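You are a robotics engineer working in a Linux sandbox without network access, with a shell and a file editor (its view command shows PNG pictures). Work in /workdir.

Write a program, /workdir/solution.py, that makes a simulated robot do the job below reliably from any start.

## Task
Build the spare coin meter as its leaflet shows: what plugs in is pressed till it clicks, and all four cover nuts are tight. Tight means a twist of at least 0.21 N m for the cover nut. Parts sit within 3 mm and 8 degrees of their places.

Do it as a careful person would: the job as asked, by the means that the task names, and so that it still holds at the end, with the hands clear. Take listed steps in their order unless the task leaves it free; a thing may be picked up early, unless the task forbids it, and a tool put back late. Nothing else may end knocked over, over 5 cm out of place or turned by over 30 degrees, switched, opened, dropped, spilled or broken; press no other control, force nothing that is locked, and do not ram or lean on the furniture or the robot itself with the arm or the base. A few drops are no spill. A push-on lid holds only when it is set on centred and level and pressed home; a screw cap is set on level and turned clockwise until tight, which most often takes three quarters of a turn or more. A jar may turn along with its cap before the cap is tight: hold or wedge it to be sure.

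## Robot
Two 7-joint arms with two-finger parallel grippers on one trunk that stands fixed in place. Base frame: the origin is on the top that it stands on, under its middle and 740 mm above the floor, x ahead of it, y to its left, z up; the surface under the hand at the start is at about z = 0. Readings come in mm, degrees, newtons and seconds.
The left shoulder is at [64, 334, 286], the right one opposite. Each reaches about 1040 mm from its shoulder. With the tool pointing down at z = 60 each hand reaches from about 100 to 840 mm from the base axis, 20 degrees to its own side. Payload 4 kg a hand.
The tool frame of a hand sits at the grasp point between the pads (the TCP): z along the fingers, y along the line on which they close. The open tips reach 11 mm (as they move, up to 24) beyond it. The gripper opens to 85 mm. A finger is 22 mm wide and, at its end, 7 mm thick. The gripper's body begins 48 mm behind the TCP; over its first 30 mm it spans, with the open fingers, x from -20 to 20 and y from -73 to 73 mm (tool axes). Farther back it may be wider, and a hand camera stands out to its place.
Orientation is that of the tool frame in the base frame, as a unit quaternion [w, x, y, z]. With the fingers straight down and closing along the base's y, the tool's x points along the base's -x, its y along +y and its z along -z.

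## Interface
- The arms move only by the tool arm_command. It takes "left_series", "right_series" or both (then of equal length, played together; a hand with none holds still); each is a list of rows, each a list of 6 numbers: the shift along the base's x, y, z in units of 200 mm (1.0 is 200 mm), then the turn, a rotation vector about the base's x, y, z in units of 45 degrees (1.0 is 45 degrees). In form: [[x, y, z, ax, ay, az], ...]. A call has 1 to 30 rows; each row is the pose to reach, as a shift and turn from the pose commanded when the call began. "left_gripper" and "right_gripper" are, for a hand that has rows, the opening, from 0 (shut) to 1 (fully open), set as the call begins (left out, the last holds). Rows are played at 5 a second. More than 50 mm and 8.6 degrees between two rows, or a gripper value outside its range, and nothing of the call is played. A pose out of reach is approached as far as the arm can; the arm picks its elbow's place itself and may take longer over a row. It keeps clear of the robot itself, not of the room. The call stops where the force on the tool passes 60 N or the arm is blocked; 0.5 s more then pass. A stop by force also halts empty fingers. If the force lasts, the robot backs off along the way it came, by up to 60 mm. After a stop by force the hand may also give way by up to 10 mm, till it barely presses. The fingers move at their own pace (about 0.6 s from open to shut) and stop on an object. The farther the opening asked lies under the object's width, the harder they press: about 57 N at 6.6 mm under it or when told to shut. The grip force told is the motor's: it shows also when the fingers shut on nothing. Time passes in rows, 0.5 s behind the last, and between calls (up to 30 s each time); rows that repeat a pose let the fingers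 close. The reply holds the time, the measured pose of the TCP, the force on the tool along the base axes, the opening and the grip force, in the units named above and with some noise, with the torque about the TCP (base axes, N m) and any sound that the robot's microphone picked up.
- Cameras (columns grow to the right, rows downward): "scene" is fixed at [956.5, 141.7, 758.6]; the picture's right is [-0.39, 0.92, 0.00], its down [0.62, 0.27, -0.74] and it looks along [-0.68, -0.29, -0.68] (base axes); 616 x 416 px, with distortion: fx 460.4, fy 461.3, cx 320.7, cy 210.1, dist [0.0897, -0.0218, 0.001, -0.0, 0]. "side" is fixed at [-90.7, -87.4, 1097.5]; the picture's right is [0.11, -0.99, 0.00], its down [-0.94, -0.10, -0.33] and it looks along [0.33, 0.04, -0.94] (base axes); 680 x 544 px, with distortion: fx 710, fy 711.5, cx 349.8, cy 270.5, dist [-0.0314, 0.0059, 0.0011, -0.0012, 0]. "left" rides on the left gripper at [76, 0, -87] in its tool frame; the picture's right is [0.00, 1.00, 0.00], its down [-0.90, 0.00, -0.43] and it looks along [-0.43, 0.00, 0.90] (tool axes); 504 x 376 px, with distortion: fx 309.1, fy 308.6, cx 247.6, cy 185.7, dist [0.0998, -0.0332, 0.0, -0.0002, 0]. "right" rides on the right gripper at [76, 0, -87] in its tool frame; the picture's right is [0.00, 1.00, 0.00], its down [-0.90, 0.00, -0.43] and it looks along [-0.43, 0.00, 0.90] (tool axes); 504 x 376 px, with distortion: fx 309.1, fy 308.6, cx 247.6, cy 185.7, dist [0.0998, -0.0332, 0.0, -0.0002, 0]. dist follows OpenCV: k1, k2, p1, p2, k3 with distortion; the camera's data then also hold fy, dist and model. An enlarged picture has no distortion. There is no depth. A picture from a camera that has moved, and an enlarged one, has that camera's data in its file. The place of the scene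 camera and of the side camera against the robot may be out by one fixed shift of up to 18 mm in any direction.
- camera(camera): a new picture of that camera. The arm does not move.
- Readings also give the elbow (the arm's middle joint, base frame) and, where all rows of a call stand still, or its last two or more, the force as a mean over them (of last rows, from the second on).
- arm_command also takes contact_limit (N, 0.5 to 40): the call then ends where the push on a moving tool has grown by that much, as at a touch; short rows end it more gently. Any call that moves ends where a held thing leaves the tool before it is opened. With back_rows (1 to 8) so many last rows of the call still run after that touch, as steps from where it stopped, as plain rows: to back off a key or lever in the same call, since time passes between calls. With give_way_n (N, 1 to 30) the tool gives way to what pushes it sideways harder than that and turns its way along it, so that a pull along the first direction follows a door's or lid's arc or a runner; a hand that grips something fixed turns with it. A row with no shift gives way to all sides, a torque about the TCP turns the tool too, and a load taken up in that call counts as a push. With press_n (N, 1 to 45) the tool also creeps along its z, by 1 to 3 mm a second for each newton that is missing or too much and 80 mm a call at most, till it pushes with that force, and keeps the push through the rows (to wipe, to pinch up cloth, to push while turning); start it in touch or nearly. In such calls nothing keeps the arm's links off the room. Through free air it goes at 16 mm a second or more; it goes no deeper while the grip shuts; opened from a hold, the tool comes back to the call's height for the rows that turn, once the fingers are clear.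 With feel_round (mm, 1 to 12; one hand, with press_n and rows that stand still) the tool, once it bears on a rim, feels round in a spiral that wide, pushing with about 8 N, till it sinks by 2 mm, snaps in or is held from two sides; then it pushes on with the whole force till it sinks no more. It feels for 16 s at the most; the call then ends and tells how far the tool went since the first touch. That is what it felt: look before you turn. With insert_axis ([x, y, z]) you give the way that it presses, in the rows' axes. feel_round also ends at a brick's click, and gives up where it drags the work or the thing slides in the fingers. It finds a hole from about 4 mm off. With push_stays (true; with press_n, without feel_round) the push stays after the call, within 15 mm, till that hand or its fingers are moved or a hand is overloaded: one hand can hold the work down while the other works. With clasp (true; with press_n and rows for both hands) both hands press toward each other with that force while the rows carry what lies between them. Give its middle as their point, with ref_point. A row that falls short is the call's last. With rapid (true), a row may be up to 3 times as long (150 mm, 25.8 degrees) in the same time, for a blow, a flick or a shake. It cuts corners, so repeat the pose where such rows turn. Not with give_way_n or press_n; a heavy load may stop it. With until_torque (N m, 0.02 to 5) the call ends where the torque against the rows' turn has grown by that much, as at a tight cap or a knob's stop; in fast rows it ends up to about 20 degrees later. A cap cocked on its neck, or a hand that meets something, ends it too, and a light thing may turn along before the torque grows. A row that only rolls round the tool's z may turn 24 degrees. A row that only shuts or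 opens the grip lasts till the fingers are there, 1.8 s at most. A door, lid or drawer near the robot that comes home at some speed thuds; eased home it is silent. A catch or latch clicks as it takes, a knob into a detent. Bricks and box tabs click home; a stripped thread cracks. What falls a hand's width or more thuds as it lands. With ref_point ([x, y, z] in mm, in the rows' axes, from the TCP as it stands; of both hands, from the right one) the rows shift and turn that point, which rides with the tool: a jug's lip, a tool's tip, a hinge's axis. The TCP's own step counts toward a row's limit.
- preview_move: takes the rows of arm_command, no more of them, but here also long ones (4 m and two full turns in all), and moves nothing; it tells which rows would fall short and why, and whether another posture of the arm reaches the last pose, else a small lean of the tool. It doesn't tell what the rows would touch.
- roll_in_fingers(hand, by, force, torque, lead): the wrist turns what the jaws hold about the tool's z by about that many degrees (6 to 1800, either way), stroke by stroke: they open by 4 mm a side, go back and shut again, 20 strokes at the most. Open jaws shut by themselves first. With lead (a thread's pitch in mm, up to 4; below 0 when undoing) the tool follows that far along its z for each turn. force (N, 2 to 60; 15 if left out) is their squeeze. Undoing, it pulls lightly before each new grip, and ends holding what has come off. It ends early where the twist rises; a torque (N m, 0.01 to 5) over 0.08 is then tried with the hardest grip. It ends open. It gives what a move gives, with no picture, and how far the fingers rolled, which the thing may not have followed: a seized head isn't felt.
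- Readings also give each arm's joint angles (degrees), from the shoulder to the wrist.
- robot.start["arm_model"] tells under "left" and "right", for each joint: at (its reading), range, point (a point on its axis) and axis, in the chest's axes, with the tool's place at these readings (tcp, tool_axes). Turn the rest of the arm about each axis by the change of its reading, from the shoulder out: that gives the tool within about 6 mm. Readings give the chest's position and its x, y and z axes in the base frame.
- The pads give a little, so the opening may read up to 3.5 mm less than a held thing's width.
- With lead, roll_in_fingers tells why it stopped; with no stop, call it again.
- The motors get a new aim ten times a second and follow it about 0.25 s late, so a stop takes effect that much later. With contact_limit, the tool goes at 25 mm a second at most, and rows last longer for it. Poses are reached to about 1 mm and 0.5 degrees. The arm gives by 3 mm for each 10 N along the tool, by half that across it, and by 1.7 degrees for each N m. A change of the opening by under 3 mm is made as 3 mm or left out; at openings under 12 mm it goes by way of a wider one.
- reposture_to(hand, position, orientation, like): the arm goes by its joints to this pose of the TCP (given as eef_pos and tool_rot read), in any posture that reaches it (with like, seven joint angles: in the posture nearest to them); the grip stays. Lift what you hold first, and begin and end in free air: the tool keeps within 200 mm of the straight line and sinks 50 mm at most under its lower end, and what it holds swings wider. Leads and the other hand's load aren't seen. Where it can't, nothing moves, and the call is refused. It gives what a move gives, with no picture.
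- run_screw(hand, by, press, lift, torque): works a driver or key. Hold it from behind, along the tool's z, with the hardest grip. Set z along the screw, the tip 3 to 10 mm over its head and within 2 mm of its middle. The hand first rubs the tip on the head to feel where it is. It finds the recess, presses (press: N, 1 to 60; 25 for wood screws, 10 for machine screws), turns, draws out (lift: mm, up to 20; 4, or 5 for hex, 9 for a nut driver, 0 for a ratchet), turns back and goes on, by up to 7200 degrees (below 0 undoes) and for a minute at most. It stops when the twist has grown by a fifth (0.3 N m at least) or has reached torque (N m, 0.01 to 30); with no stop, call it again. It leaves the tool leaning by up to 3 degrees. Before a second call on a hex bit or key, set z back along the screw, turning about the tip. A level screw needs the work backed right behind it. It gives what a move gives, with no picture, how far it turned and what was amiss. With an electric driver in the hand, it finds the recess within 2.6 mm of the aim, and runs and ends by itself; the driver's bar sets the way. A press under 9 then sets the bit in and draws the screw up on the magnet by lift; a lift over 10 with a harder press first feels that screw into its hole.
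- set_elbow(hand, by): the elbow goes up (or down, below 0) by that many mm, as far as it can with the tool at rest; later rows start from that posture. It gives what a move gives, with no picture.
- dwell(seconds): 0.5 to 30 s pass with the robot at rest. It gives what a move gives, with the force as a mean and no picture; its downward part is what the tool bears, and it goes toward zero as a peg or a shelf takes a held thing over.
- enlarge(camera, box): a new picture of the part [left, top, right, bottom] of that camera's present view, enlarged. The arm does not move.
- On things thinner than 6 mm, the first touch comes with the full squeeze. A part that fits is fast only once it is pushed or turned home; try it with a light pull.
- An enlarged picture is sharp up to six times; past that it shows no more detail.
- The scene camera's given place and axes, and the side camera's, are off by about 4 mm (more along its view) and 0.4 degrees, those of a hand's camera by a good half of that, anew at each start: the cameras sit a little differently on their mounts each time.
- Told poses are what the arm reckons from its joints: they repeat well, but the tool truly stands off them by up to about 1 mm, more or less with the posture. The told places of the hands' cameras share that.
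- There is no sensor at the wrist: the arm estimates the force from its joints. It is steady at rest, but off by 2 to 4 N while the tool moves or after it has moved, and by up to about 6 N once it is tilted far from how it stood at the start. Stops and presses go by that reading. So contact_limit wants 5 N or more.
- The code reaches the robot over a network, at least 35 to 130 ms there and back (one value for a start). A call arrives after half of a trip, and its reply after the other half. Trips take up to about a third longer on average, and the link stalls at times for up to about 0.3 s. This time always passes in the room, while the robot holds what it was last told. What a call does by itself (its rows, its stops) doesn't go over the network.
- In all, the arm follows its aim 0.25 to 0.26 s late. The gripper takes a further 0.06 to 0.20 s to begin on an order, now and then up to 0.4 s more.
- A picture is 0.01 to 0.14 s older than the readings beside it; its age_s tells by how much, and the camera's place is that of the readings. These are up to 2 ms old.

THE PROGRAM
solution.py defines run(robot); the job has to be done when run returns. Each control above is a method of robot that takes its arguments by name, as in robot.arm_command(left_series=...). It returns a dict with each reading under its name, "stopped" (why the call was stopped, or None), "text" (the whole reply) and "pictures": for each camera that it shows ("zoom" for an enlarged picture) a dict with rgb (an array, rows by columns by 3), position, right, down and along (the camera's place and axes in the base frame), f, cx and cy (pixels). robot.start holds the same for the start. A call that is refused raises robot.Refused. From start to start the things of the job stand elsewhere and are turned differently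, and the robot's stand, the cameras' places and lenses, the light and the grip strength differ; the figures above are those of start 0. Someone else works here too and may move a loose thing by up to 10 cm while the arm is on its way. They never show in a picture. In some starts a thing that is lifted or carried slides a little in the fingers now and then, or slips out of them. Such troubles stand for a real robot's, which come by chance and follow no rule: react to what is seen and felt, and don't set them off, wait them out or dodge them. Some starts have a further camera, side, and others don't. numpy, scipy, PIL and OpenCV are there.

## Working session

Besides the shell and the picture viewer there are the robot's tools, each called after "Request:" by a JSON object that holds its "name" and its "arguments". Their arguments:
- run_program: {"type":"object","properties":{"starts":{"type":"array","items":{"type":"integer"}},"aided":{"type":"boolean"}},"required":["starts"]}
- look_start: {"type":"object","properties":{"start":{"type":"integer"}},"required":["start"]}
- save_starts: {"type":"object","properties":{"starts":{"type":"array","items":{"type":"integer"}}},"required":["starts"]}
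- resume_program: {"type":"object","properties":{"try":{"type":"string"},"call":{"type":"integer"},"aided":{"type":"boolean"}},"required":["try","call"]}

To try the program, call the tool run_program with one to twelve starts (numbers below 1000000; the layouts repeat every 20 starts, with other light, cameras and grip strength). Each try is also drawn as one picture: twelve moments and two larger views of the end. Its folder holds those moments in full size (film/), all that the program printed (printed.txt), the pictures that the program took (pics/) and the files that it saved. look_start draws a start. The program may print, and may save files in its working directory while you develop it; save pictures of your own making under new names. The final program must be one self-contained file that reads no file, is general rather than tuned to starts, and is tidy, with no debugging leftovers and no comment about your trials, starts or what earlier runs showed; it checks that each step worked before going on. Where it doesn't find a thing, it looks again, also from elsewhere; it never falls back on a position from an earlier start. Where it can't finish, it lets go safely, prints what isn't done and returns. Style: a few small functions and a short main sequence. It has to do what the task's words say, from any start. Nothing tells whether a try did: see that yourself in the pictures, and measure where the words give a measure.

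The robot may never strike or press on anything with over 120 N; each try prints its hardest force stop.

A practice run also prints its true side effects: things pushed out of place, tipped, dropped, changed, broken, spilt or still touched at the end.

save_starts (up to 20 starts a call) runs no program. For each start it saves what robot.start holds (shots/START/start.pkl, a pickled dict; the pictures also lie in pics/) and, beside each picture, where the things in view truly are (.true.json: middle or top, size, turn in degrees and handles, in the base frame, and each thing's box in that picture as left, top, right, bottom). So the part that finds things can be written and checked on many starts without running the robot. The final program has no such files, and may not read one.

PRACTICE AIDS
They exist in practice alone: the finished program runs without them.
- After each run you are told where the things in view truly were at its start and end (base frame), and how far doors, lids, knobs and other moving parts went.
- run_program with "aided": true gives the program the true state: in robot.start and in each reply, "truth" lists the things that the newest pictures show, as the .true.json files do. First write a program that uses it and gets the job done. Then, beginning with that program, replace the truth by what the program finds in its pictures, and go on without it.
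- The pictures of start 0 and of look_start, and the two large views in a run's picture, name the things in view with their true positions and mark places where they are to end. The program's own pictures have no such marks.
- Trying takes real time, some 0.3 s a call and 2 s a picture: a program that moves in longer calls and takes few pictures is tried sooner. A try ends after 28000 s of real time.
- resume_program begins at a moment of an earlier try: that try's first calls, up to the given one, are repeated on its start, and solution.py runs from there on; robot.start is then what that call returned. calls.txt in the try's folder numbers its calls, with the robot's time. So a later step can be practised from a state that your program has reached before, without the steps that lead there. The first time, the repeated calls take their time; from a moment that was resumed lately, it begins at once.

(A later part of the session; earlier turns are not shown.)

```bash
cd /workdir && ls -la . src dev && wc -l src/* /tmp/80_work.py
```

```text
.:
total 84
drwxr-xr-x  8 agent agent  4096 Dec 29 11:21 .
drwxr-xr-x 22 root  root   4096 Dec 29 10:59 ..
drwxr-xr-x  2 agent agent  4096 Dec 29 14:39 dev
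-rwxr-xr-x  1 agent agent    56 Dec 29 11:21 mk.sh
drwxr-xr-x  2 agent agent  4096 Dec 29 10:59 pics
drwxr-xr-x 43 agent agent  4096 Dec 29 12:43 runs
drwxr-xr-x 22 agent agent  4096 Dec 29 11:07 shots
-rw-r--r--  1 agent agent 36922 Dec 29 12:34 solution.py
drwxr-xr-x  2 agent agent  4096 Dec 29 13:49 src
drwxr-xr-x  3 agent agent  4096 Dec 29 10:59 start0

dev:
total 83812
drwxr-xr-x 2 agent agent     4096 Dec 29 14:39 .
drwxr-xr-x 8 agent agent     4096 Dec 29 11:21 ..
-rw-r--r-- 1 agent agent    11576 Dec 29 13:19 big0.pkl
-rw-r--r-- 1 agent agent    11576 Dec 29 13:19 big1.pkl
-rw-r--r-- 1 agent agent     3351 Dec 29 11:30 bundle.py
-rw-r--r-- 1 agent agent     2554 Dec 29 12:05 c1.py
-rw-r--r-- 1 agent agent      574 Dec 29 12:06 c2.py
-rw-r--r-- 1 agent agent     3035 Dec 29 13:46 dv.py
-rw-r--r-- 1 agent agent     2706 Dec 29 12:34 e_d2.py
-rw-r--r-- 1 agent agent     2201 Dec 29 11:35 e_data.py
-rw-r--r-- 1 agent agent     1553 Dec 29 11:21 e_geo.py
-rw-r--r-- 1 agent agent     3075 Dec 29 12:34 e_lib.py
-rw-r--r-- 1 agent agent     4929 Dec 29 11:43 e_m1.py
-rw-r--r-- 1 agent agent     4581 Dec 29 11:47 e_m2.py
-rw-r--r-- 1 agent agent     5018 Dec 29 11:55 e_m3.py
-rw-r--r-- 1 agent agent      468 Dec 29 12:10 e_q.py
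-rw-r--r-- 1 agent agent     2244 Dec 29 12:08 e_t.py
-rw-r--r-- 1 agent agent      638 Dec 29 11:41 f1.py
-rw-r--r-- 1 agent agent     1088 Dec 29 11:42 f2.py
-rw-r--r-- 1 agent agent      455 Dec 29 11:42 f3.py
-rw-r--r-- 1 agent agent      961 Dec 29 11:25 g1.py
-rw-r--r-- 1 agent agent     2797 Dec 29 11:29 g2.pkl
-rw-r--r-- 1 agent agent     2623 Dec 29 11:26 g2.py
-rw-r--r-- 1 agent agent     1923 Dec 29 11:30 g2m.py
-rw-r--r-- 1 agent agent     2242 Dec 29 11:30 g3.pkl
-rw-r--r-- 1 agent agent     1317 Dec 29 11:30 g3.py
-rw-r--r-- 1 agent agent     2840 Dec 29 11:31 g4.pkl
-rw-r--r-- 1 agent agent     1342 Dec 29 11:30 g4.py
-rw-r--r-- 1 agent agent     4821 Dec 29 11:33 g5.pkl
-rw-r--r-- 1 agent agent      995 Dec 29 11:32 g5.py
-rw-r--r-- 1 agent agent     2332 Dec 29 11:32 g5m.py
-rw-r--r-- 1 agent agent     1088 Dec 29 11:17 grip.py
-rw-r--r-- 1 agent agent     5240 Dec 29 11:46 h1.pkl
-rw-r--r-- 1 agent agent     1709 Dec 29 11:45 h1.py
-rw-r--r-- 1 agent agent     2204 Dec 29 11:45 h1m.py
-rw-r--r-- 1 agent agent   409676 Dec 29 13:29 id0.pkl
-rw-r--r-- 1 agent agent   409660 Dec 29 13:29 id1.pkl
-rw-r--r-- 1 agent agent      631 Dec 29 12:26 k1.py
-rw-r--r-- 1 agent agent      927 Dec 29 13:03 k10.py
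-rw-r--r-- 1 agent agent      223 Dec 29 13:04 k11.py
-rw-r--r-- 1 agent agent      369 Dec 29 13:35 k12.py
-rw-r--r-- 1 agent agent      414 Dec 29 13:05 k13.py
-rw-r--r-- 1 agent agent     1313 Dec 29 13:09 k14.py
-rw-r--r-- 1 agent agent      570 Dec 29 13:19 k15.py
-rw-r--r-- 1 agent agent     2977 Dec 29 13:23 k16.py
-rw-r--r-- 1 agent agent     1130 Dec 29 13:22 k17.py
-rw-r--r-- 1 agent agent     1049 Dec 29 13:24 k18.py
-rw-r--r-- 1 agent agent      829 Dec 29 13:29 k19.py
-rw-r--r-- 1 agent agent      299 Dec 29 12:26 k2.py
-rw-r--r-- 1 agent agent     1454 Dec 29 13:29 k20.py
-rw-r--r-- 1 agent agent      811 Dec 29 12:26 k3.py
-rw-r--r-- 1 agent agent      992 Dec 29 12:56 k4.py
-rw-r--r-- 1 agent agent      637 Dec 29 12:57 k5.py
-rw-r--r-- 1 agent agent      555 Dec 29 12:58 k6.py
-rw-r--r-- 1 agent agent     2173 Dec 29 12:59 k7.py
-rw-r--r-- 1 agent agent     2401 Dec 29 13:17 k8.py
-rw-r--r-- 1 agent agent      597 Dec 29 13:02 k9.py
-rw-r--r-- 1 agent agent     2837 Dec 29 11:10 lib0.py
-rw-r--r-- 1 agent agent  2662381 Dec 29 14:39 m.png
-rw-r--r-- 1 agent agent  1323683 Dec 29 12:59 m2.png
-rw-r--r-- 1 agent agent      455 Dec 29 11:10 mont.py
-rw-r--r-- 1 agent agent     3830 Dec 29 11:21 motion0.py
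-rw-r--r-- 1 agent agent     3453 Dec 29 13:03 mounts0.pkl
-rw-r--r-- 1 agent agent     3453 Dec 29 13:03 mounts1.pkl
-rw-r--r-- 1 agent agent     1367 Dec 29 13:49 p1.py
-rw-r--r-- 1 agent agent     1374 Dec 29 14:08 p2.py
-rw-r--r-- 1 agent agent      937 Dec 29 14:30 p3.py
-rw-r--r-- 1 agent agent      915 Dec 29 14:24 p4.py
-rw-r--r-- 1 agent agent     2000 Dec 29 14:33 p5.py
-rw-r--r-- 1 agent agent      699 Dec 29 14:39 p6.py
-rw-r--r-- 1 agent agent      664 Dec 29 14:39 p7.py
-rwxr-xr-x 1 agent agent      179 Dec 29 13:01 par.sh
-rw-r--r-- 1 agent agent 35800232 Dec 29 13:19 plan0.pkl
-rw-r--r-- 1 agent agent 35800232 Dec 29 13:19 plan1.pkl
-rwxr-xr-x 1 agent agent      160 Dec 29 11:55 pr.sh
-rw-r--r-- 1 agent agent      308 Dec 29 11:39 showdata.py
-rw-r--r-- 1 agent agent      752 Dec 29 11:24 showgeo.py
-rw-r--r-- 1 agent agent      359 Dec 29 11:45 showlog.py
-rw-r--r-- 1 agent agent  4472602 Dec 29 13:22 str0.pkl
-rw-r--r-- 1 agent agent  4472602 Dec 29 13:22 str1.pkl
-rw-r--r-- 1 agent agent      617 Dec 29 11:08 tab.py
-rw-r--r-- 1 agent agent      342 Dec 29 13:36 tab2.py
-rw-r--r-- 1 agent agent    54287 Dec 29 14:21 world0.pkl
-rw-r--r-- 1 agent agent    54453 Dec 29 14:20 world1.pkl

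src:
total 80
drwxr-xr-x 2 agent agent  4096 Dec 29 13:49 .
drwxr-xr-x 8 agent agent  4096 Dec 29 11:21 ..
-rw-r--r-- 1 agent agent  1879 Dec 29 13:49 10_geometry.py
-rw-r--r-- 1 agent agent  9855 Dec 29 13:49 20_shapes.py
-rw-r--r-- 1 agent agent  5350 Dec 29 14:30 30_parts.py
-rw-r--r-- 1 agent agent 13580 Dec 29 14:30 40_vision.py
-rw-r--r-- 1 agent agent 14087 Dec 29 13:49 50_arm.py
-rw-r--r-- 1 agent agent  7164 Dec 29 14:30 60_world.py
-rw-r--r-- 1 agent agent  6285 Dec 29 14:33 70_plan.py
   92 src/10_geometry.py
  202 src/20_shapes.py
   90 src/30_parts.py
  264 src/40_vision.py
  264 src/50_arm.py
  141 src/60_world.py
  107 src/70_plan.py
  168 /tmp/80_work.py
 1328 total
```

```bash
cd /workdir && cat src/00* src/10* src/20* 2>/dev/null
```

```text
import collections
import copy
import functools
import itertools

import cv2
import numpy as np
from scipy.ndimage import maximum_filter1d
from scipy.spatial.transform import Rotation

X, Y, Z = np.eye(3)


class Trouble(Exception):
    """A step did not work out."""


class Lost(Trouble):
    """A thing is not where it was last seen."""


class OutOfReach(Trouble):
    """An arm cannot take a pose."""


# ---------------------------------------------------------------- geometry (mm, degrees, 4 x 4 poses)

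def unit(v):
    return v / (np.linalg.norm(v, axis=-1, keepdims=True) + 1e-12)


def shift(x=0.0, y=0.0, z=0.0):
    T = np.eye(4)
    T[:3, 3] = x, y, z
    return T


def turn(axis, degrees=1.0):
    T = np.eye(4)
    T[:3, :3] = Rotation.from_rotvec(np.multiply(axis, degrees), degrees=True).as_matrix()
    return T


def rotation_vector(T):
    return Rotation.from_matrix(T[:3, :3]).as_rotvec(degrees=True)


def dot(a, b):
    return np.sum(a * b, -1)


def length(v):
    return np.linalg.norm(v, axis=-1)


def angle(a, b):
    return np.degrees(np.arccos(np.clip(dot(unit(a), unit(b)), -1, 1)))


def angle_about(axis, a, b):
    return np.degrees(np.arctan2(dot(np.cross(a, b), axis), dot(a, b)))


def swing(a, b):
    """The least turn that takes direction a to direction b."""
    return turn(unit(np.cross(a, b)), angle(a, b))


def heading(v):
    return np.degrees(np.arctan2(v[..., 1], v[..., 0]))


def wrap(degrees):
    return (degrees + 180) % 360 - 180


def inverse(T):
    return np.linalg.inv(T)


def carry(T, points):
    return points @ T[:3, :3].T + T[:3, 3]


def at(T, point):
    """The orientation of T at another place."""
    return shift(*(point - T[:3, 3])) @ T


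def mismatch(A, B):
    """Distance and angle between two poses."""
    return np.linalg.norm(A[:3, 3] - B[:3, 3]), np.linalg.norm(rotation_vector(inverse(A) @ B))


# ---------------------------------------------------------------- shapes

class Shape:
    """A rigid thing: solids (boxes, cylinders, tubes) that hide and block, and points along its edges."""

    def __init__(self, frames=(), sizes=(), edges=(), kinds=()):
        self.frames = np.reshape(frames, (-1, 4, 4))   # pose of each solid
        self.sizes = np.reshape(sizes, (-1, 6))        # half sizes, half sizes of the bore, is it round
        self.edges = np.reshape(edges, (-1, 4, 3))     # point, tangent, normals of the two faces
        self.kinds = np.reshape(kinds, (-1, 2))        # fillet radius, does it show only as an outline

    def __add__(self, other):
        return Shape(*(np.concatenate([getattr(self, key), getattr(other, key)]) for key in ("frames", "sizes", "edges", "kinds")))

    def middle(self):
        return (self.edges[:, 0].min(0) + self.edges[:, 0].max(0)) / 2

    def span(self):
        return length(np.ptp(self.edges[:, 0], axis=0))

    def standing(self, R, foot):
        """Its pose with that orientation, its middle over the foot and its lowest edge level with it."""
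        x, y, _ = foot - R[:3, :3] @ self.middle
        return shift(x, y, foot[2] - (self.edges[:, 0] @ R[2, :3]).min()) @ R

    def moved(self, T):
        edges = self.edges @ T[:3, :3].T
        edges[:, 0] += T[:3, 3]
        return Shape(T @ self.frames, self.sizes, edges, self.kinds)

    def detail(self, point, radius):
        """The shape with only its edges within the radius of a vertical through this point."""
        keep = length((self.edges[:, 0] - point)[:, :2]) < radius
        return Shape(self.frames, self.sizes, self.edges[keep], self.kinds[keep])

    def near(self, points, margin):
        """Only the solids within the margin of the box round these points."""
        reach = np.einsum("mij,mj->mi", np.abs(self.frames[:, :3, :3]), self.sizes[:, :3]) + margin
        middle = self.frames[:, :3, 3]
        keep = ((middle + reach > points.min(0)) & (middle - reach < points.max(0))).all(1)
        return Shape(self.frames[keep], self.sizes[keep])

    def local(self, points):
        return (points - self.frames[:, None, :3, 3]) @ self.frames[:, :3, :3]

    def corners(self, bore=False):
        """For each solid, the corners of it or of its bore."""
        ring = np.array([turn(Z, a)[:2, 0] for a in range(5, 360, 20)])
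        p = np.where(self.sizes[:, None, 5:] > 0, ring, np.sign(ring)) * self.sizes[:, None, 3 * bore:3 * bore + 2]
        p = np.hstack([np.dstack([p, 0 * p[..., 0] + end * self.sizes[:, 2:3]]) for end in (-1, 1)])
        return p @ self.frames[:, :3, :3].transpose(0, 2, 1) + self.frames[:, None, :3, 3]

    def skin(self, step, faces=1):
        """Points all over the solids, or only where so many of their faces meet."""
        found = []
        for frame, size in zip(self.frames, self.sizes):
            axes = [np.linspace(-1, 1, int(2 * half / step) + 2) for half in size[:3]]
            p = np.stack(np.meshgrid(*axes), -1).reshape(-1, 3)
            p = p[(np.abs(p) == 1).sum(1) >= faces]
            if size[5]:
                p[:, :2] = unit(p[:, :2]) * np.abs(p[:, :2]).max(1, keepdims=True)
            found.append(carry(frame, p * size[:3]))
        return np.concatenate(found)

    def distance(self, points):
        """How far each point is from the nearest solid, up to 30 mm; below 0 inside one."""
        solids = self.near(points, 30)
        p, size = np.abs(solids.local(points)), solids.sizes[:, None]
        across = np.where(size[..., 5:] > 0, np.hypot(p[..., :1], p[..., 1:2]), p[..., :2])
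        bore = np.where(size[..., 3] > 0, (size[..., 3:5] - across).min(-1), -np.inf)
        gap = np.maximum(np.maximum((across - size[..., :2]).max(-1), p[..., 2] - size[..., 2]), bore)
        return gap.min(0, initial=30)

    def hides(self, points, eye):
        """Which points a solid hides from the eye."""
        solids = self.near(np.vstack([points, eye]), 0)
        p, size = solids.local(points), solids.sizes[:, None]
        ray = unit(solids.local(eye[None]) - p) + 1e-9

        def span(half):
            ends = np.stack([(-half - p) / ray, (half - p) / ray])
            low, high = ends.min(0), ends.max(0)
            a, b = (ray[..., :2] ** 2).sum(-1), (p * ray)[..., :2].sum(-1)
            root = np.sqrt(np.maximum(b * b - a * ((p[..., :2] ** 2).sum(-1) - half[..., 0] ** 2), 0))
            is_round = size[..., 5] > 0
            return (np.maximum(low[..., 2], np.where(is_round, (-b - root) / a, low[..., :2].max(-1))),
                    np.minimum(high[..., 2], np.where(is_round, (root - b) / a, high[..., :2].min(-1))))

        enter, leave = span(size[..., :3] - 0.25)
        bore_in, bore_out = span(np.concatenate([size[..., 3:5] + 0.25, size[..., 2:3]], -1))
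        enter = np.maximum(enter, 0)
        through_bore = (size[..., 3] > 0) & (bore_in <= enter) & (bore_out >= leave)
        return ((leave > enter) & ~through_bore).any(0)

    def outline(self, eye):
        """Points and tangents of the edges that face the eye, and which edges these are."""
        point, tangent, n1, n2 = self.edges.transpose(1, 0, 2)
        fillet, smooth = self.kinds.T
        sight = unit(eye - point)
        front1, front2 = (n1 * sight).sum(1) > 0, (n2 * sight).sum(1) > 0
        side = unit(np.cross(tangent, sight))
        side *= np.sign((side * (n1 + n2)).sum(1, keepdims=True))
        bulge = np.where((front1 != front2)[:, None], side, unit(n1 + n2)) - (n1 + n2)
        keep = (front1 != front2) | (front1 & (smooth == 0))
        return (point + fillet[:, None] * bulge)[keep], tangent[keep], keep


def loft(*levels, x=0.0, y=0.0, fillet=0.0, step=2.0):
    """A shape from its cross sections, (x size, y size, z) or (diameter, z): up the outside, then down a bore."""
    is_round = len(levels[0]) == 2
    rings = np.array([(level[0] / 2, level[-2] / 2, level[-1]) for level in levels])
    profile = np.vstack([rings[0] * Z, rings, rings[-1] * Z])
    count = 4 * int(np.clip(rings[:, 0].max() * 1.6 / step, 4, 12)) if is_round else 4
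    outs = [turn(Z, 360 * k / count)[:3, 0] for k in range(count)]
    edges, kinds, frames, sizes = [], [], [], []

    def normal(i, k):
        rise, out = profile[i + 1] - profile[i], outs[k % count]
        return unit(out * rise[2] - Z * (rise[:2] @ out[:2] ** 2))

    def corner(i, k):
        out = outs[k % count] + outs[(k + 1) % count]
        return ((unit(out) if is_round else out) + Z) * profile[i]

    def add(a, b, n1, n2, smooth=False):
        n = max(1, round((np.linalg.norm(b - a) - 2 * fillet) / step))
        if smooth or abs(n1 @ n2) < 0.99 or len(levels) == 1:
            a, b = a + unit(b - a) * fillet, b - unit(b - a) * fillet
            edges.extend((a + (b - a) * (j + 0.5) / n, unit(b - a), n1, n2) for j in range(n))
            kinds.extend([(0, 1) if smooth else (fillet, 0)] * n)

    for k, i in itertools.product(range(count), range(1, len(profile) - 1)):
        add(corner(i, k - 1), corner(i, k), normal(i - 1, k), normal(i, k))
        if profile[i + 1, 2] > profile[i, 2]:
            add(corner(i, k), corner(i + 1, k), normal(i, k), normal(i, k + 1), is_round)
    bore = rings[-1, :2] * (rings[-1, 2] < rings[:, 2].max())
    for low, high in zip(rings, rings[1:]):
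        if high[2] > low[2]:
            frames.append(shift(z=(low[2] + high[2]) / 2))
            sizes.append([*(np.minimum(low, high)[:2] - 0.2 * fillet), (high[2] - low[2]) / 2, *bore, is_round])
    return Shape(frames, sizes, edges, kinds).moved(shift(x, y))


def block(x_size, y_size, bottom, top, **more):
    return loft((x_size, y_size, bottom), (x_size, y_size, top), **more)


def rod(diameter, bottom, top, **more):
    return loft((diameter, bottom), (diameter, top), **more)


def wire(*corners, step=2.0):
    """Sharp edges from corner to corner, and their mirror images in x and y."""
    edges = []
    for signs in itertools.product((1, -1), (1, -1), (1,)):
        for a, b in zip(np.multiply(corners, signs), np.multiply(corners[1:], signs)):
            n = max(1, round(np.linalg.norm(b - a) / step))
            edges.extend((a + (b - a) * (j + 0.5) / n, unit(b - a), Z, -Z) for j in range(n))
    return Shape(edges=edges, kinds=np.zeros((len(edges), 2)))


def union(shapes):
    return sum(shapes, Shape())


def solid(shapes):
    """These shapes without their edges."""
    return union(Shape(shape.frames, shape.sizes) for shape in shapes)


class Relief:
    """How high things stand at each millimetre of the table, with a margin round them."""
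    CORNER = np.array([-400, -900])

    def __init__(self, shape, margin, at_least=0):
        heights = np.zeros((1800, 1500), np.float32)
        for frame, outer, bore in sorted(zip(shape.frames, shape.corners(), shape.corners(True)), key=lambda solid: solid[1][:, 2].max()):
            rings = (outer, bore) if frame[2, 2] > 0.99 and np.ptp(bore[:, 0]) > 10 else (outer,)
            cv2.fillPoly(heights, [cv2.convexHull(self.cells(ring)) for ring in rings], outer[:, 2].max())
        self.heights = np.maximum(cv2.dilate(heights, disc(margin) if margin < 8 else np.ones((2 * margin + 1,) * 2)), at_least)

    def cells(self, points):
        return np.clip(np.rint(points[..., :2] - self.CORNER), 0, (1499, 1799)).astype(np.int32)

    def under(self, points):
        cells = self.cells(points)
        return self.heights[cells[..., 1], cells[..., 0]]

    def gaps(self, points):
        return points[..., 2] - self.under(points)

    def gap(self, points):
        """How far these points could sink before one of them touches."""
        return self.gaps(points).min(-1)


def disc(radius):
    return cv2.getStructuringElement(cv2.MORPH_ELLIPSE, (2 * round(radius) + 1,) * 2)
```

```bash
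cd /workdir && cat src/30*
```

```text
# ---------------------------------------------------------------- the meter, as its leaflet shows it

def collar(x_size, y_size, wall, bottom, top, chamfer=0, **more):
    a, b = x_size - 2 * wall, y_size - 2 * wall
    mouth = [(a + 2 * chamfer, b + 2 * chamfer, top)] * (chamfer > 0) + [(a, b, top - chamfer)]
    return loft((x_size, y_size, bottom), (x_size, y_size, top), *mouth, (a, b, bottom), **more)


def module(body, plug, top):
    """A plug-in module: a body on a chamfered plug."""
    (a, b, height), (pa, pb, neck) = body, plug
    return block(a, b, neck, height, fillet=1.4) + loft((pa - 3, pb - 3, 0), (pa, pb, 1.5), (pa, pb, neck)) + top


STUDS = [(x, y) for x in (-87, 87) for y in (-97, 97)]
PINS = [(-68, -43), (68, -43), (-68, 43)]

ROBOT = union([*(rod(96, 0, 300, x=60, y=y) + block(30, 60, 0, 80, x=15, y=y) for y in (-330, 330)), rod(100, 0, 400), block(100, 60, 0, 110, x=50)])

SHAPES = {
    "left mat": block(309, 240, 0, 9, step=5) + solid(block(150, 10, 9, 21, x=36, y=y) for y in (-55, 55)),
    "right mat": (block(309, 258, 0, 9, step=5) + collar(23, 33, 5, 9, 17, x=-3.5, y=-43.5) + collar(25, 25, 5, 9, 17, x=-1, y=-100)
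                  + solid(block(80, 8, 9, 17, x=95, y=y) for y in (-4, 86))),
    "leaflet": (loft((300, 420, 0), x=150, step=5) + solid(block(10, 420, -3, 0, x=x, step=100) for x in range(5, 300, 10))
                ).moved(shift(z=3.5) @ turn(Y, -60)),
    "case": union([
        loft((200, 220, 0), (200, 220, 49), (191.8, 211.8, 49), (191.8, 211.8, 5), step=5), solid([block(196, 216, 0, 5)]),
        *(rod(18, 5, 48.7, x=x, y=y, step=3) + rod(5.5, 48.7, 66.7, x=x, y=y, step=3) for x, y in STUDS),
        *(rod(9.2, 5, 13, x=x, y=y + 52) for x, y in PINS + [(68, 43)]), *(rod(4, 13, 22, x=x, y=y + 52) for x, y in PINS),
        collar(48, 32, 3, 5, 16.8, x=-50, y=-28, step=3), collar(29.3, 19.3, 4.5, 5, 14.7, x=22, y=-28, step=3),
        collar(118.3, 48, 3.1, 5, 14.7, y=-77.9, step=3)]),
    "board": union([
        block(150, 100, 0, 1.6, step=3), *(loft((6.2, 1.6), x=x, y=y) for x, y in PINS),
        collar(26, 32, 3.75, 1.6, 9.7, 1.2, x=-48, y=-16), collar(34, 24, 3.75, 1.6, 9.7, 1.2, x=48, y=-16),
        collar(50, 22, 3.75, 1.6, 9.7, 1.2, y=32), loft((20, 1.6), (20, 9.7), (14.7, 9.7), (12.4, 8.5), (12.4, 1.6), x=-48, y=28),
        block(30, 26, 1.6, 25.4, y=-14, fillet=0.6), block(15, 29, 1.6, 26.2, y=-14, fillet=1.5),
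        rod(10.5, 1.6, 40, x=50, y=30), rod(5.5, 40, 51, x=50, y=30)]),
    "cover": union([
        block(200, 220, 0, 3, step=5), *(loft((7, 3), x=x, y=y) for x, y in STUDS), loft((47.2, 17.2, 3), y=84),
        loft((14.3, 3), x=50, y=82), loft((38, 14.2, 3), x=-50, y=-28), block(59, 13, 3, 21.7, y=4, fillet=1.5)]),
    "timer": module((32, 22, 30), (26, 16, 7), loft((26, 16, 30))),
    "relay": module((24, 30, 30), (18, 24, 7), loft((18, 24, 30))),
    "fuse": rod(18, 7, 25.6) + solid([rod(12, 25.6, 27)]) + loft((9.3, 0), (11.9, 1.3), (11.9, 7)),
    "display": module((52, 22, 30), (42, 14, 7), loft((46, 16, 30))),
    "sensor": module((28, 16, 27), (20, 10, 9), block(24, 3.5, 27, 28.4)),
    "chute": loft((37, 21, 0), (40, 24, 1.5), (40, 24, 35.5)) + loft((40, 16, 35.5), (40, 16, 38), (36, 12, 38), (32, 8, 35.8)),
    "token box": collar(110, 40, 3, 4.3, 40) + block(6, 34, 4.3, 40) + block(110, 40, 0, 4.3),
    "nut": rod(15.7, 0, 4.3) + loft((27.7, 4.3), (27.7, 13.2), (27, 14), (8.2, 14), (6.6, 13)) + loft((7, 0)).moved(turn(X, 180)),
    "mouthpiece": (block(37, 11, 0, 4.8) + loft((48, 22, 4.8), (48, 22, 17), (36, 10, 17), (30, 3.7, 13.8))
                   + wire((18, 5, 17), (18, 11, 17), (15, 11, 13.8), (15, 11, 17), (15, 5, 17))),
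    "cap": rod(23.8, 0, 15.4, fillet=1.8) + loft((7, 0)).moved(turn(X, 180)),
}

ROUND = ("fuse", "nut", "cap")
ONE_WAY = ("case", "board", "cover")

# Where a part is held: the middle and the size of a block in it, and the axes along which the fingers may close.
HOLDS = {
    "board": ((0, -14, 14), (30, 26, 24), "x"),
    "cover": ((0, 4, 12.5), (59, 13, 18), "y"),
    "token box": ((0, 0, 28), (6, 34, 24), "x"),
    "timer": ((0, 0, 18.5), (32, 22, 23), "xyz"),
    "relay": ((0, 0, 18.5), (24, 30, 23), "xyz"),
    "display": ((0, 0, 18.5), (52, 22, 23), "xyz"),
    "fuse": ((0, 0, 17), (18, 18, 20), "xz"),
    "sensor": ((0, 0, 18), (28, 16, 18), "xyz"),
    "chute": ((0, 0, 19), (40, 24, 36), "xyz"),
    "nut": ((0, 0, 9), (27.7, 27.7, 10), "x"),
    "mouthpiece": ((0, 0, 11), (48, 22, 12), "xy"),
    "cap": ((0, 0, 8.5), (23.8, 23.8, 14), "x"),
}

# In the leaflet's order: the part, its seat in the case, how deep it enters there, the push it takes (N), and whether it clicks.
Step = collections.namedtuple("Step", "kind seat entry push clicks")
STEPS = [
    Step("board", (0, 52, 14.5), 8, 20, False),
    Step("timer", (48, 36, 18), 8, 45, True),
    Step("relay", (-48, 36, 18), 8, 45, True),
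    Step("display", (0, 84, 18), 8, 45, True),
    Step("fuse", (-48, 80, 18.5), 8, 45, True),
    Step("sensor", (22, -28, 6.8), 9, 45, True),
    Step("chute", (-50, -28, 6), 11, 20, False),
    Step("token box", (0, -78, 6), 9, 20, False),
    Step("cover", (0, 0, 50), 17, 15, False),
    *(Step("nut", (x, y, 54), 13.5, 8, False) for x, y in STUDS),
    Step("mouthpiece", (-50, -28, 49.5), 5, 45, True),
    Step("cap", (50, 82, 55), 11, 45, True),
]
```

```bash
cd /workdir && cat src/40*
```

```text
# ---------------------------------------------------------------- seeing

class View:
    """An undistorted picture, its camera's pose, and what of the hand stands in front of it."""

    def __init__(self, picture, pose, blind=Shape(), tool=None):
        self.pose, self.blind, self.tool = pose, blind, tool
        self.f, self.centre = picture["f"], np.array([picture["cx"], picture["cy"]])
        self.rgb = picture["rgb"]
        self.size = np.array(self.rgb.shape[1::-1])

    def from_tool(self):
        """The same view, in the frame of the tool that took it."""
        view = copy.copy(self)
        view.pose, view.blind = inverse(self.tool) @ self.pose, self.blind.moved(inverse(self.tool))
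        return view

    def slopes(self):
        fine, broad = (cv2.GaussianBlur(self.rgb.astype(np.float32), (0, 0), blur) for blur in (0.9, 5))
        return [cv2.Sobel(fine, -1, *order, scale=1 / 8) / (broad + 25) for order in ((1, 0), (0, 1))]

    @property
    def eye(self):
        return self.pose[:3, 3]

    def project(self, points):
        """Pixels of the points, and the pixels per mm there."""
        p = (points - self.eye) @ self.pose[:3, :3]
        scale = self.f / np.maximum(p[..., 2], 1)
        return p[..., :2] * scale[..., None] + self.centre, scale

    def sees(self, points, others):
        pixels = self.project(points)[0]
        seen = ((pixels > 3) & (pixels < self.size - 4)).all(1)
        if seen.any():
            seen[seen] = ~(self.blind + others).hides(points[seen], self.eye)
        return seen

    def uncovered(self, shape):
        """The mask of the pixels that neither the hand nor this shape takes up."""
        mask = np.ones(self.size[::-1], np.uint8)
        for corners in self.project((self.blind + shape).corners())[0]:
            cv2.fillConvexPoly(mask, cv2.convexHull(np.rint(corners).astype(np.int32)), 0)
        return cv2.erode(mask, disc(3))

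    def match(self, points, tangents, reach):
        """For each point of an edge: the picture's edge nearby, as a direction, a distance along it and a weight."""
        pixels, scale = self.project(points)
        along = unit(self.project(points + tangents)[0] - pixels)
        across = along[:, ::-1] * (1, -1)
        span = int(reach * scale.mean() + 2.5)
        steps = np.arange(-span, span + 1)
        grid = (pixels[:, None] + steps[:, None] * across[:, None]).astype(np.float32)
        gx, gy = (cv2.remap(g, grid, None, cv2.INTER_LINEAR) for g in self.slopes)
        crossing, running = (np.linalg.norm(gx * d[:, :1, None] + gy * d[:, 1:, None], axis=2) for d in (across, along))
        before, here, after = crossing[:, :-2], crossing[:, 1:-1], crossing[:, 2:]
        strength = np.maximum(here - 2.5 * running[:, 1:-1], 0) * (here >= before) * (here > after)
        offset = (steps[1:-1] + 0.5 * (after - before) / np.maximum(2 * here - before - after, 1e-6) * (strength > 0))
        offset = offset / scale[:, None]
        weight = strength ** 2 / (strength ** 2 + 0.015 ** 2)
        best = np.argmax(weight * strength ** 0.15 * np.exp(-2 * (offset / (reach + 1 / scale.mean())) ** 2), 1)
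        rows = np.arange(len(points))
        direction = unit(np.cross(tangents, points - self.eye))
        direction *= np.sign(((direction @ self.pose[:3, :2]) * across).sum(1, keepdims=True))
        return direction, offset[rows, best], weight[rows, best]

    def ways(self, points, tangents):
        """Which of 12 directions the edges take in the picture."""
        return np.rint(heading(self.project(points + tangents)[0] - self.project(points)[0]) / 15).astype(int) % 12

    def edge_maps(self, pixel):
        """How clearly an edge runs through each place, for 12 directions, in pixels of the given size."""
        gx, gy = self.slopes
        xx, xy, yy = ((a * b).sum(2) for a, b in ((gx, gx), (gx, gy), (gy, gy)))
        maps = []
        for a in np.radians(np.arange(12) * 15):
            running = xx * np.cos(a) ** 2 + xy * np.sin(2 * a) + yy * np.sin(a) ** 2
            strength = np.maximum(np.sqrt(np.abs(xx + yy - running)) - 2.5 * np.sqrt(np.abs(running)), 0)
            clear = cv2.blur((strength ** 2 / (strength ** 2 + 0.015 ** 2)).astype(np.float32), (2, 2))
            clear = cv2.GaussianBlur(cv2.dilate(clear, disc(pixel / 2)), (0, 0), 0.3 * pixel)
            maps.append(cv2.resize(clear, None, fx=1 / pixel, fy=1 / pixel, interpolation=cv2.INTER_AREA))
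        return np.array(maps)


PLAN = np.stack(np.meshgrid(np.arange(-90, 690, 1.5), np.arange(690, -600, -1.5), [0]), -1)[:, :, 0]


def from_above(views, z, covering=ROBOT, ground=None):
    """One view from straight above, put together as if everything lay at the height z (over the ground), and where it shows anything."""
    points = PLAN + Z * (z + ground.under(PLAN)[..., None] if ground else z)
    layers = []
    for view in views:
        pixels = view.project(points)[0].astype(np.float32)
        shown = cv2.remap(view.uncovered(covering), pixels, None, cv2.INTER_NEAREST) > 0
        if ground:
            rays = view.eye - points[shown]
            shown[shown] = np.all([ground.gaps(points[shown] + rays * rise / rays[:, 2:]) > 0 for rise in (8, 16, 26, 38)], 0)
        layers.append(np.where(shown[..., None], cv2.remap(view.rgb, pixels, None, cv2.INTER_LINEAR), np.int16(999)))
    layers = np.sort(layers, 0)
    count = (layers[..., :1] < 999).sum(0, keepdims=True)
    median = sum(np.take_along_axis(layers, k, 0)[0] for k in (np.maximum(count - 1, 0) // 2, count // 2)) / 2
    picture = dict(rgb=np.minimum(median, 255).astype(np.uint8), f=1e7 / 1.5, cx=0, cy=0)
    return View(picture, shift(*PLAN[0, 0] + 1e7 * Z) @ turn(X, 180)), count[0, ..., 0] > 0


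def visible_edges(shape, T, view, others):
    """The shape cut down to the edges that this view can show."""
    placed = shape.moved(T)
    points, tangents, keep = placed.outline(view.eye)
    keep[keep] = view.sees(points, placed + others) & (angle(tangents, points - view.eye) % 165 > 15)
    return Shape(edges=shape.edges[keep], kinds=shape.kinds[keep])


def edge_equations(edges, T, view, reach):
    """Weighted equations for the small move of the shape (turn about its origin, shift) that the view asks for."""
    points, tangents, _ = edges.moved(T).outline(view.eye)
    if len(points) == 0:
        return np.zeros((0, 6)), np.zeros(0), np.zeros(0)
    direction, offset, weight = view.match(points, tangents, reach)
    tolerance = max(0.4 * reach, 0.8 / view.project(T[:3, 3])[1])
    weight = weight / (1 + (offset / tolerance) ** 4)
    return np.hstack([np.cross(points - T[:3, 3], direction) * np.pi / 180, direction]), offset, weight


def nudge(T, step):
    return at(turn(step[:3]) @ T, T[:3, 3] + step[3:])


Fit = collections.namedtuple("Fit", "pose share count")


def fit(shape, T, views, others, reaches, stiffness=(0,) * 6):
    """Moves the shape onto the edges in the views. Gives its pose, the share of its edges found, and their number."""
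    moved, stiffness = np.zeros(6), np.diag(stiffness)
    for reach in reaches:
        seen = [visible_edges(shape, T, view, others) for view in views]
        for _ in range(3):
            J, offset, weight = map(np.concatenate, zip(*(edge_equations(e, T, v, reach) for e, v in zip(seen, views))))
            step = np.linalg.solve((J.T * weight) @ J + stiffness + 0.2 * np.eye(6), J.T @ (weight * offset) - stiffness @ moved)
            T, moved = nudge(T, step), moved + step
    return Fit(T, weight.sum() / (len(weight) + 10), len(weight))


def lattice(span, cell):
    return np.stack(np.meshgrid(*(np.arange(-(s // cell), s // cell + 1) * cell for s in span)), -1).reshape(-1, 3)


def capture(shape, T, views, others, span, cell):
    """Shifts the shape, within the span, to where most of its edges lie on edges of the views."""
    moves, score = lattice(span, cell), 0
    for view in views:
        points, tangents, _ = visible_edges(shape, T, view, others).moved(T).outline(view.eye)
        if len(points):
            every, pixel = 1 + len(points) // 300, cell * view.project(points)[1].mean()
            maps = view.edge_maps(pixel)
            u, v = np.clip((view.project(points[::every] + moves[:, None])[0] + 0.5) / pixel, 0, np.array(maps.shape[:0:-1]) - 1).astype(int).T
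            score = score + every * maps[view.ways(points, tangents)[::every, None], v, u].sum(0)
    return shift(*moves[np.argmax(score - 1e-3 * np.linalg.norm(moves, axis=1))]) @ T


def sphere(count):
    """Directions spread evenly over a sphere."""
    z = 1 - (2 * np.arange(count) + 1) / count
    a = np.arange(count) * np.pi * (3 - 5 ** 0.5)
    return np.stack([np.sqrt(1 - z * z) * np.cos(a), np.sqrt(1 - z * z) * np.sin(a), z], 1)


SIGHTS = np.vstack([Z, sphere(250)])


@functools.cache
def aspect(shape, sight):
    """Some points and tangents of the edges that show from far off in one of the SIGHTS."""
    eye = shape.middle + 2000 * SIGHTS[sight]
    points, tangents, _ = shape.outline(eye)
    shown = ~shape.hides(points, eye) & (angle(tangents, SIGHTS[sight]) % 165 > 15)
    every = 1 + len(shape.edges) // 400
    return points[shown][::every], tangents[shown][::every]


def search(shape, turns, foot, span, views, cell, count):
    """The likeliest poses of the shape with one of these orientations, standing within the span of that place."""
    moves, tables, middle = lattice(span, cell), [], foot + shape.middle[2] * Z
    for view in views:
        centre, scale = view.project(middle)
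        lookup = np.rint((view.project(middle + moves)[0] - centre) / (scale * cell)).astype(int)
        u, v = np.abs(lookup).max(0)
        maps = np.pad(100 * view.edge_maps(scale * cell) - 45, ((0, 0), (v, v), (u, u))).astype(np.int16)
        windows = np.lib.stride_tricks.sliding_window_view(maps, (2 * v + 1, 2 * u + 1), (1, 2))
        tables.append((view, scale * cell, windows, (lookup + (u, v)) @ (1, 2 * u + 1)))
    found = []
    for R in turns:
        T, score = shape.standing(R, foot), 0
        for view, pixel, windows, lookup in tables:
            points, tangents = aspect(shape, np.argmax(SIGHTS @ ((view.eye - middle) @ R[:3, :3])))
            points, tangents = carry(T, points), carry(R, tangents)
            u, v = np.clip((view.project(points)[0] + 0.5) / pixel, 0, np.array(windows.shape[2:0:-1]) - 1).astype(int).T
            score = score + windows[view.ways(points, tangents), v, u].sum(0, dtype=np.int16).ravel()[lookup].astype(int)
        found.append((score.max(), shift(*moves[score.argmax()]) @ T))
    best = []
    for _, T in sorted(found, key=lambda pair: -pair[0]):
        if all(distance > 6 or degrees > 25 for distance, degrees in (mismatch(T, other) for other in best)):
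            best.append(T)
        if len(best) == count:
            break
    return best


@functools.cache
def tumbles(kind):
    """The orientations in which a small part may lie, bar those that look the same."""
    if kind in ROUND:
        ups = [(Z, 1, 1), (-Z, 1, 1), *((turn(Y, tilt)[:3, 2], 360, 12) for tilt in range(15, 180, 15))]
    else:
        ups = [(Z, 180, 4), (-Z, 180, 4), (X, 360, 6), (Y, 360, 6), *((up, 360, 12) for up in sphere(110) if up[0] > 0)]
    return [turn(Z, yaw) @ swing(up + 1e-6, Z) for up, whole, step in ups for yaw in range(0, whole, step)]


def merit(found):
    """How well a fit is borne out; a part seldom lies upside down."""
    return (found.share - 0.3 - 0.06 * (found.pose[2, 2] < -0.5)) * found.count


def refine(shape, T, views, others):
    return fit(shape, capture(shape, T, views, others, (4, 4, 4), 1), views, others, (2, 1.2, 0.8))


def locate(kind, foot, views, others):
    """The best fit of a small part that lies somehow near this place."""
    shape = SHAPES[kind]
    starts, best, body = search(shape, tumbles(kind), foot, (22, 22, 8), views, 2, 6), Fit(np.eye(4), 0, 1e6), shift(*HOLDS[kind][0])
    while True:
        found = max((refine(shape, T, views, others) for T in starts), key=merit)
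        if merit(found) < merit(best) + 5:
            return best
        best, starts = found, [found.pose @ body @ turn(X, a) @ inverse(body) for a in (0, 90, 180, 270)]


def best_views(views, shape, T, count):
    points = carry(T, shape.edges[::10, 0])
    return sorted(views, key=lambda view: angle(view.eye - T[:3, 3], Z) / 300 - view.sees(points, Shape()).mean())[:count]


def blur(picture, mm):
    return cv2.GaussianBlur(picture.astype(np.float32), (0, 0), mm / 1.5)


def clues(rgb, shown, ground):
    """For a view from above: the kinds of small parts that look alike, how large they show, and where something looks like them."""
    logs = np.log(rgb + np.float32(10))
    red, green, blue = (logs - np.median(logs[shown & (ground == 0)], 0)).transpose(2, 0, 1)
    light, redness, warmth = (red + green + blue) / 3, red - green, (red + green) / 2 - blue
    plain = (np.abs(warmth) < 0.25) & (redness > -0.25)
    flat = cv2.morphologyEx(np.where(shown, ground, 99), cv2.MORPH_GRADIENT, disc(4)) < 10
    grain = blur(np.abs(blur(light, 1) - blur(light, 3)) * flat * plain, 3)
    return [(("timer",), 8, warmth < -0.4),
            (("cap",), 8, (redness > 0.8) & (light > -0.9)),
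            (("relay", "sensor", "nut"), 8, np.clip(warmth / 0.15 - 0.8, 0, 1) * (redness > -0.1) * (redness < warmth)),
            (("display",), 8, (light < -0.7) & (redness > -0.06) & (grain < 0.08)),
            (("chute", "mouthpiece"), 11, np.clip(grain / 0.07 - 0.3, 0, 1)),
            (("fuse",), 6, plain & (light > 0.35))]
```

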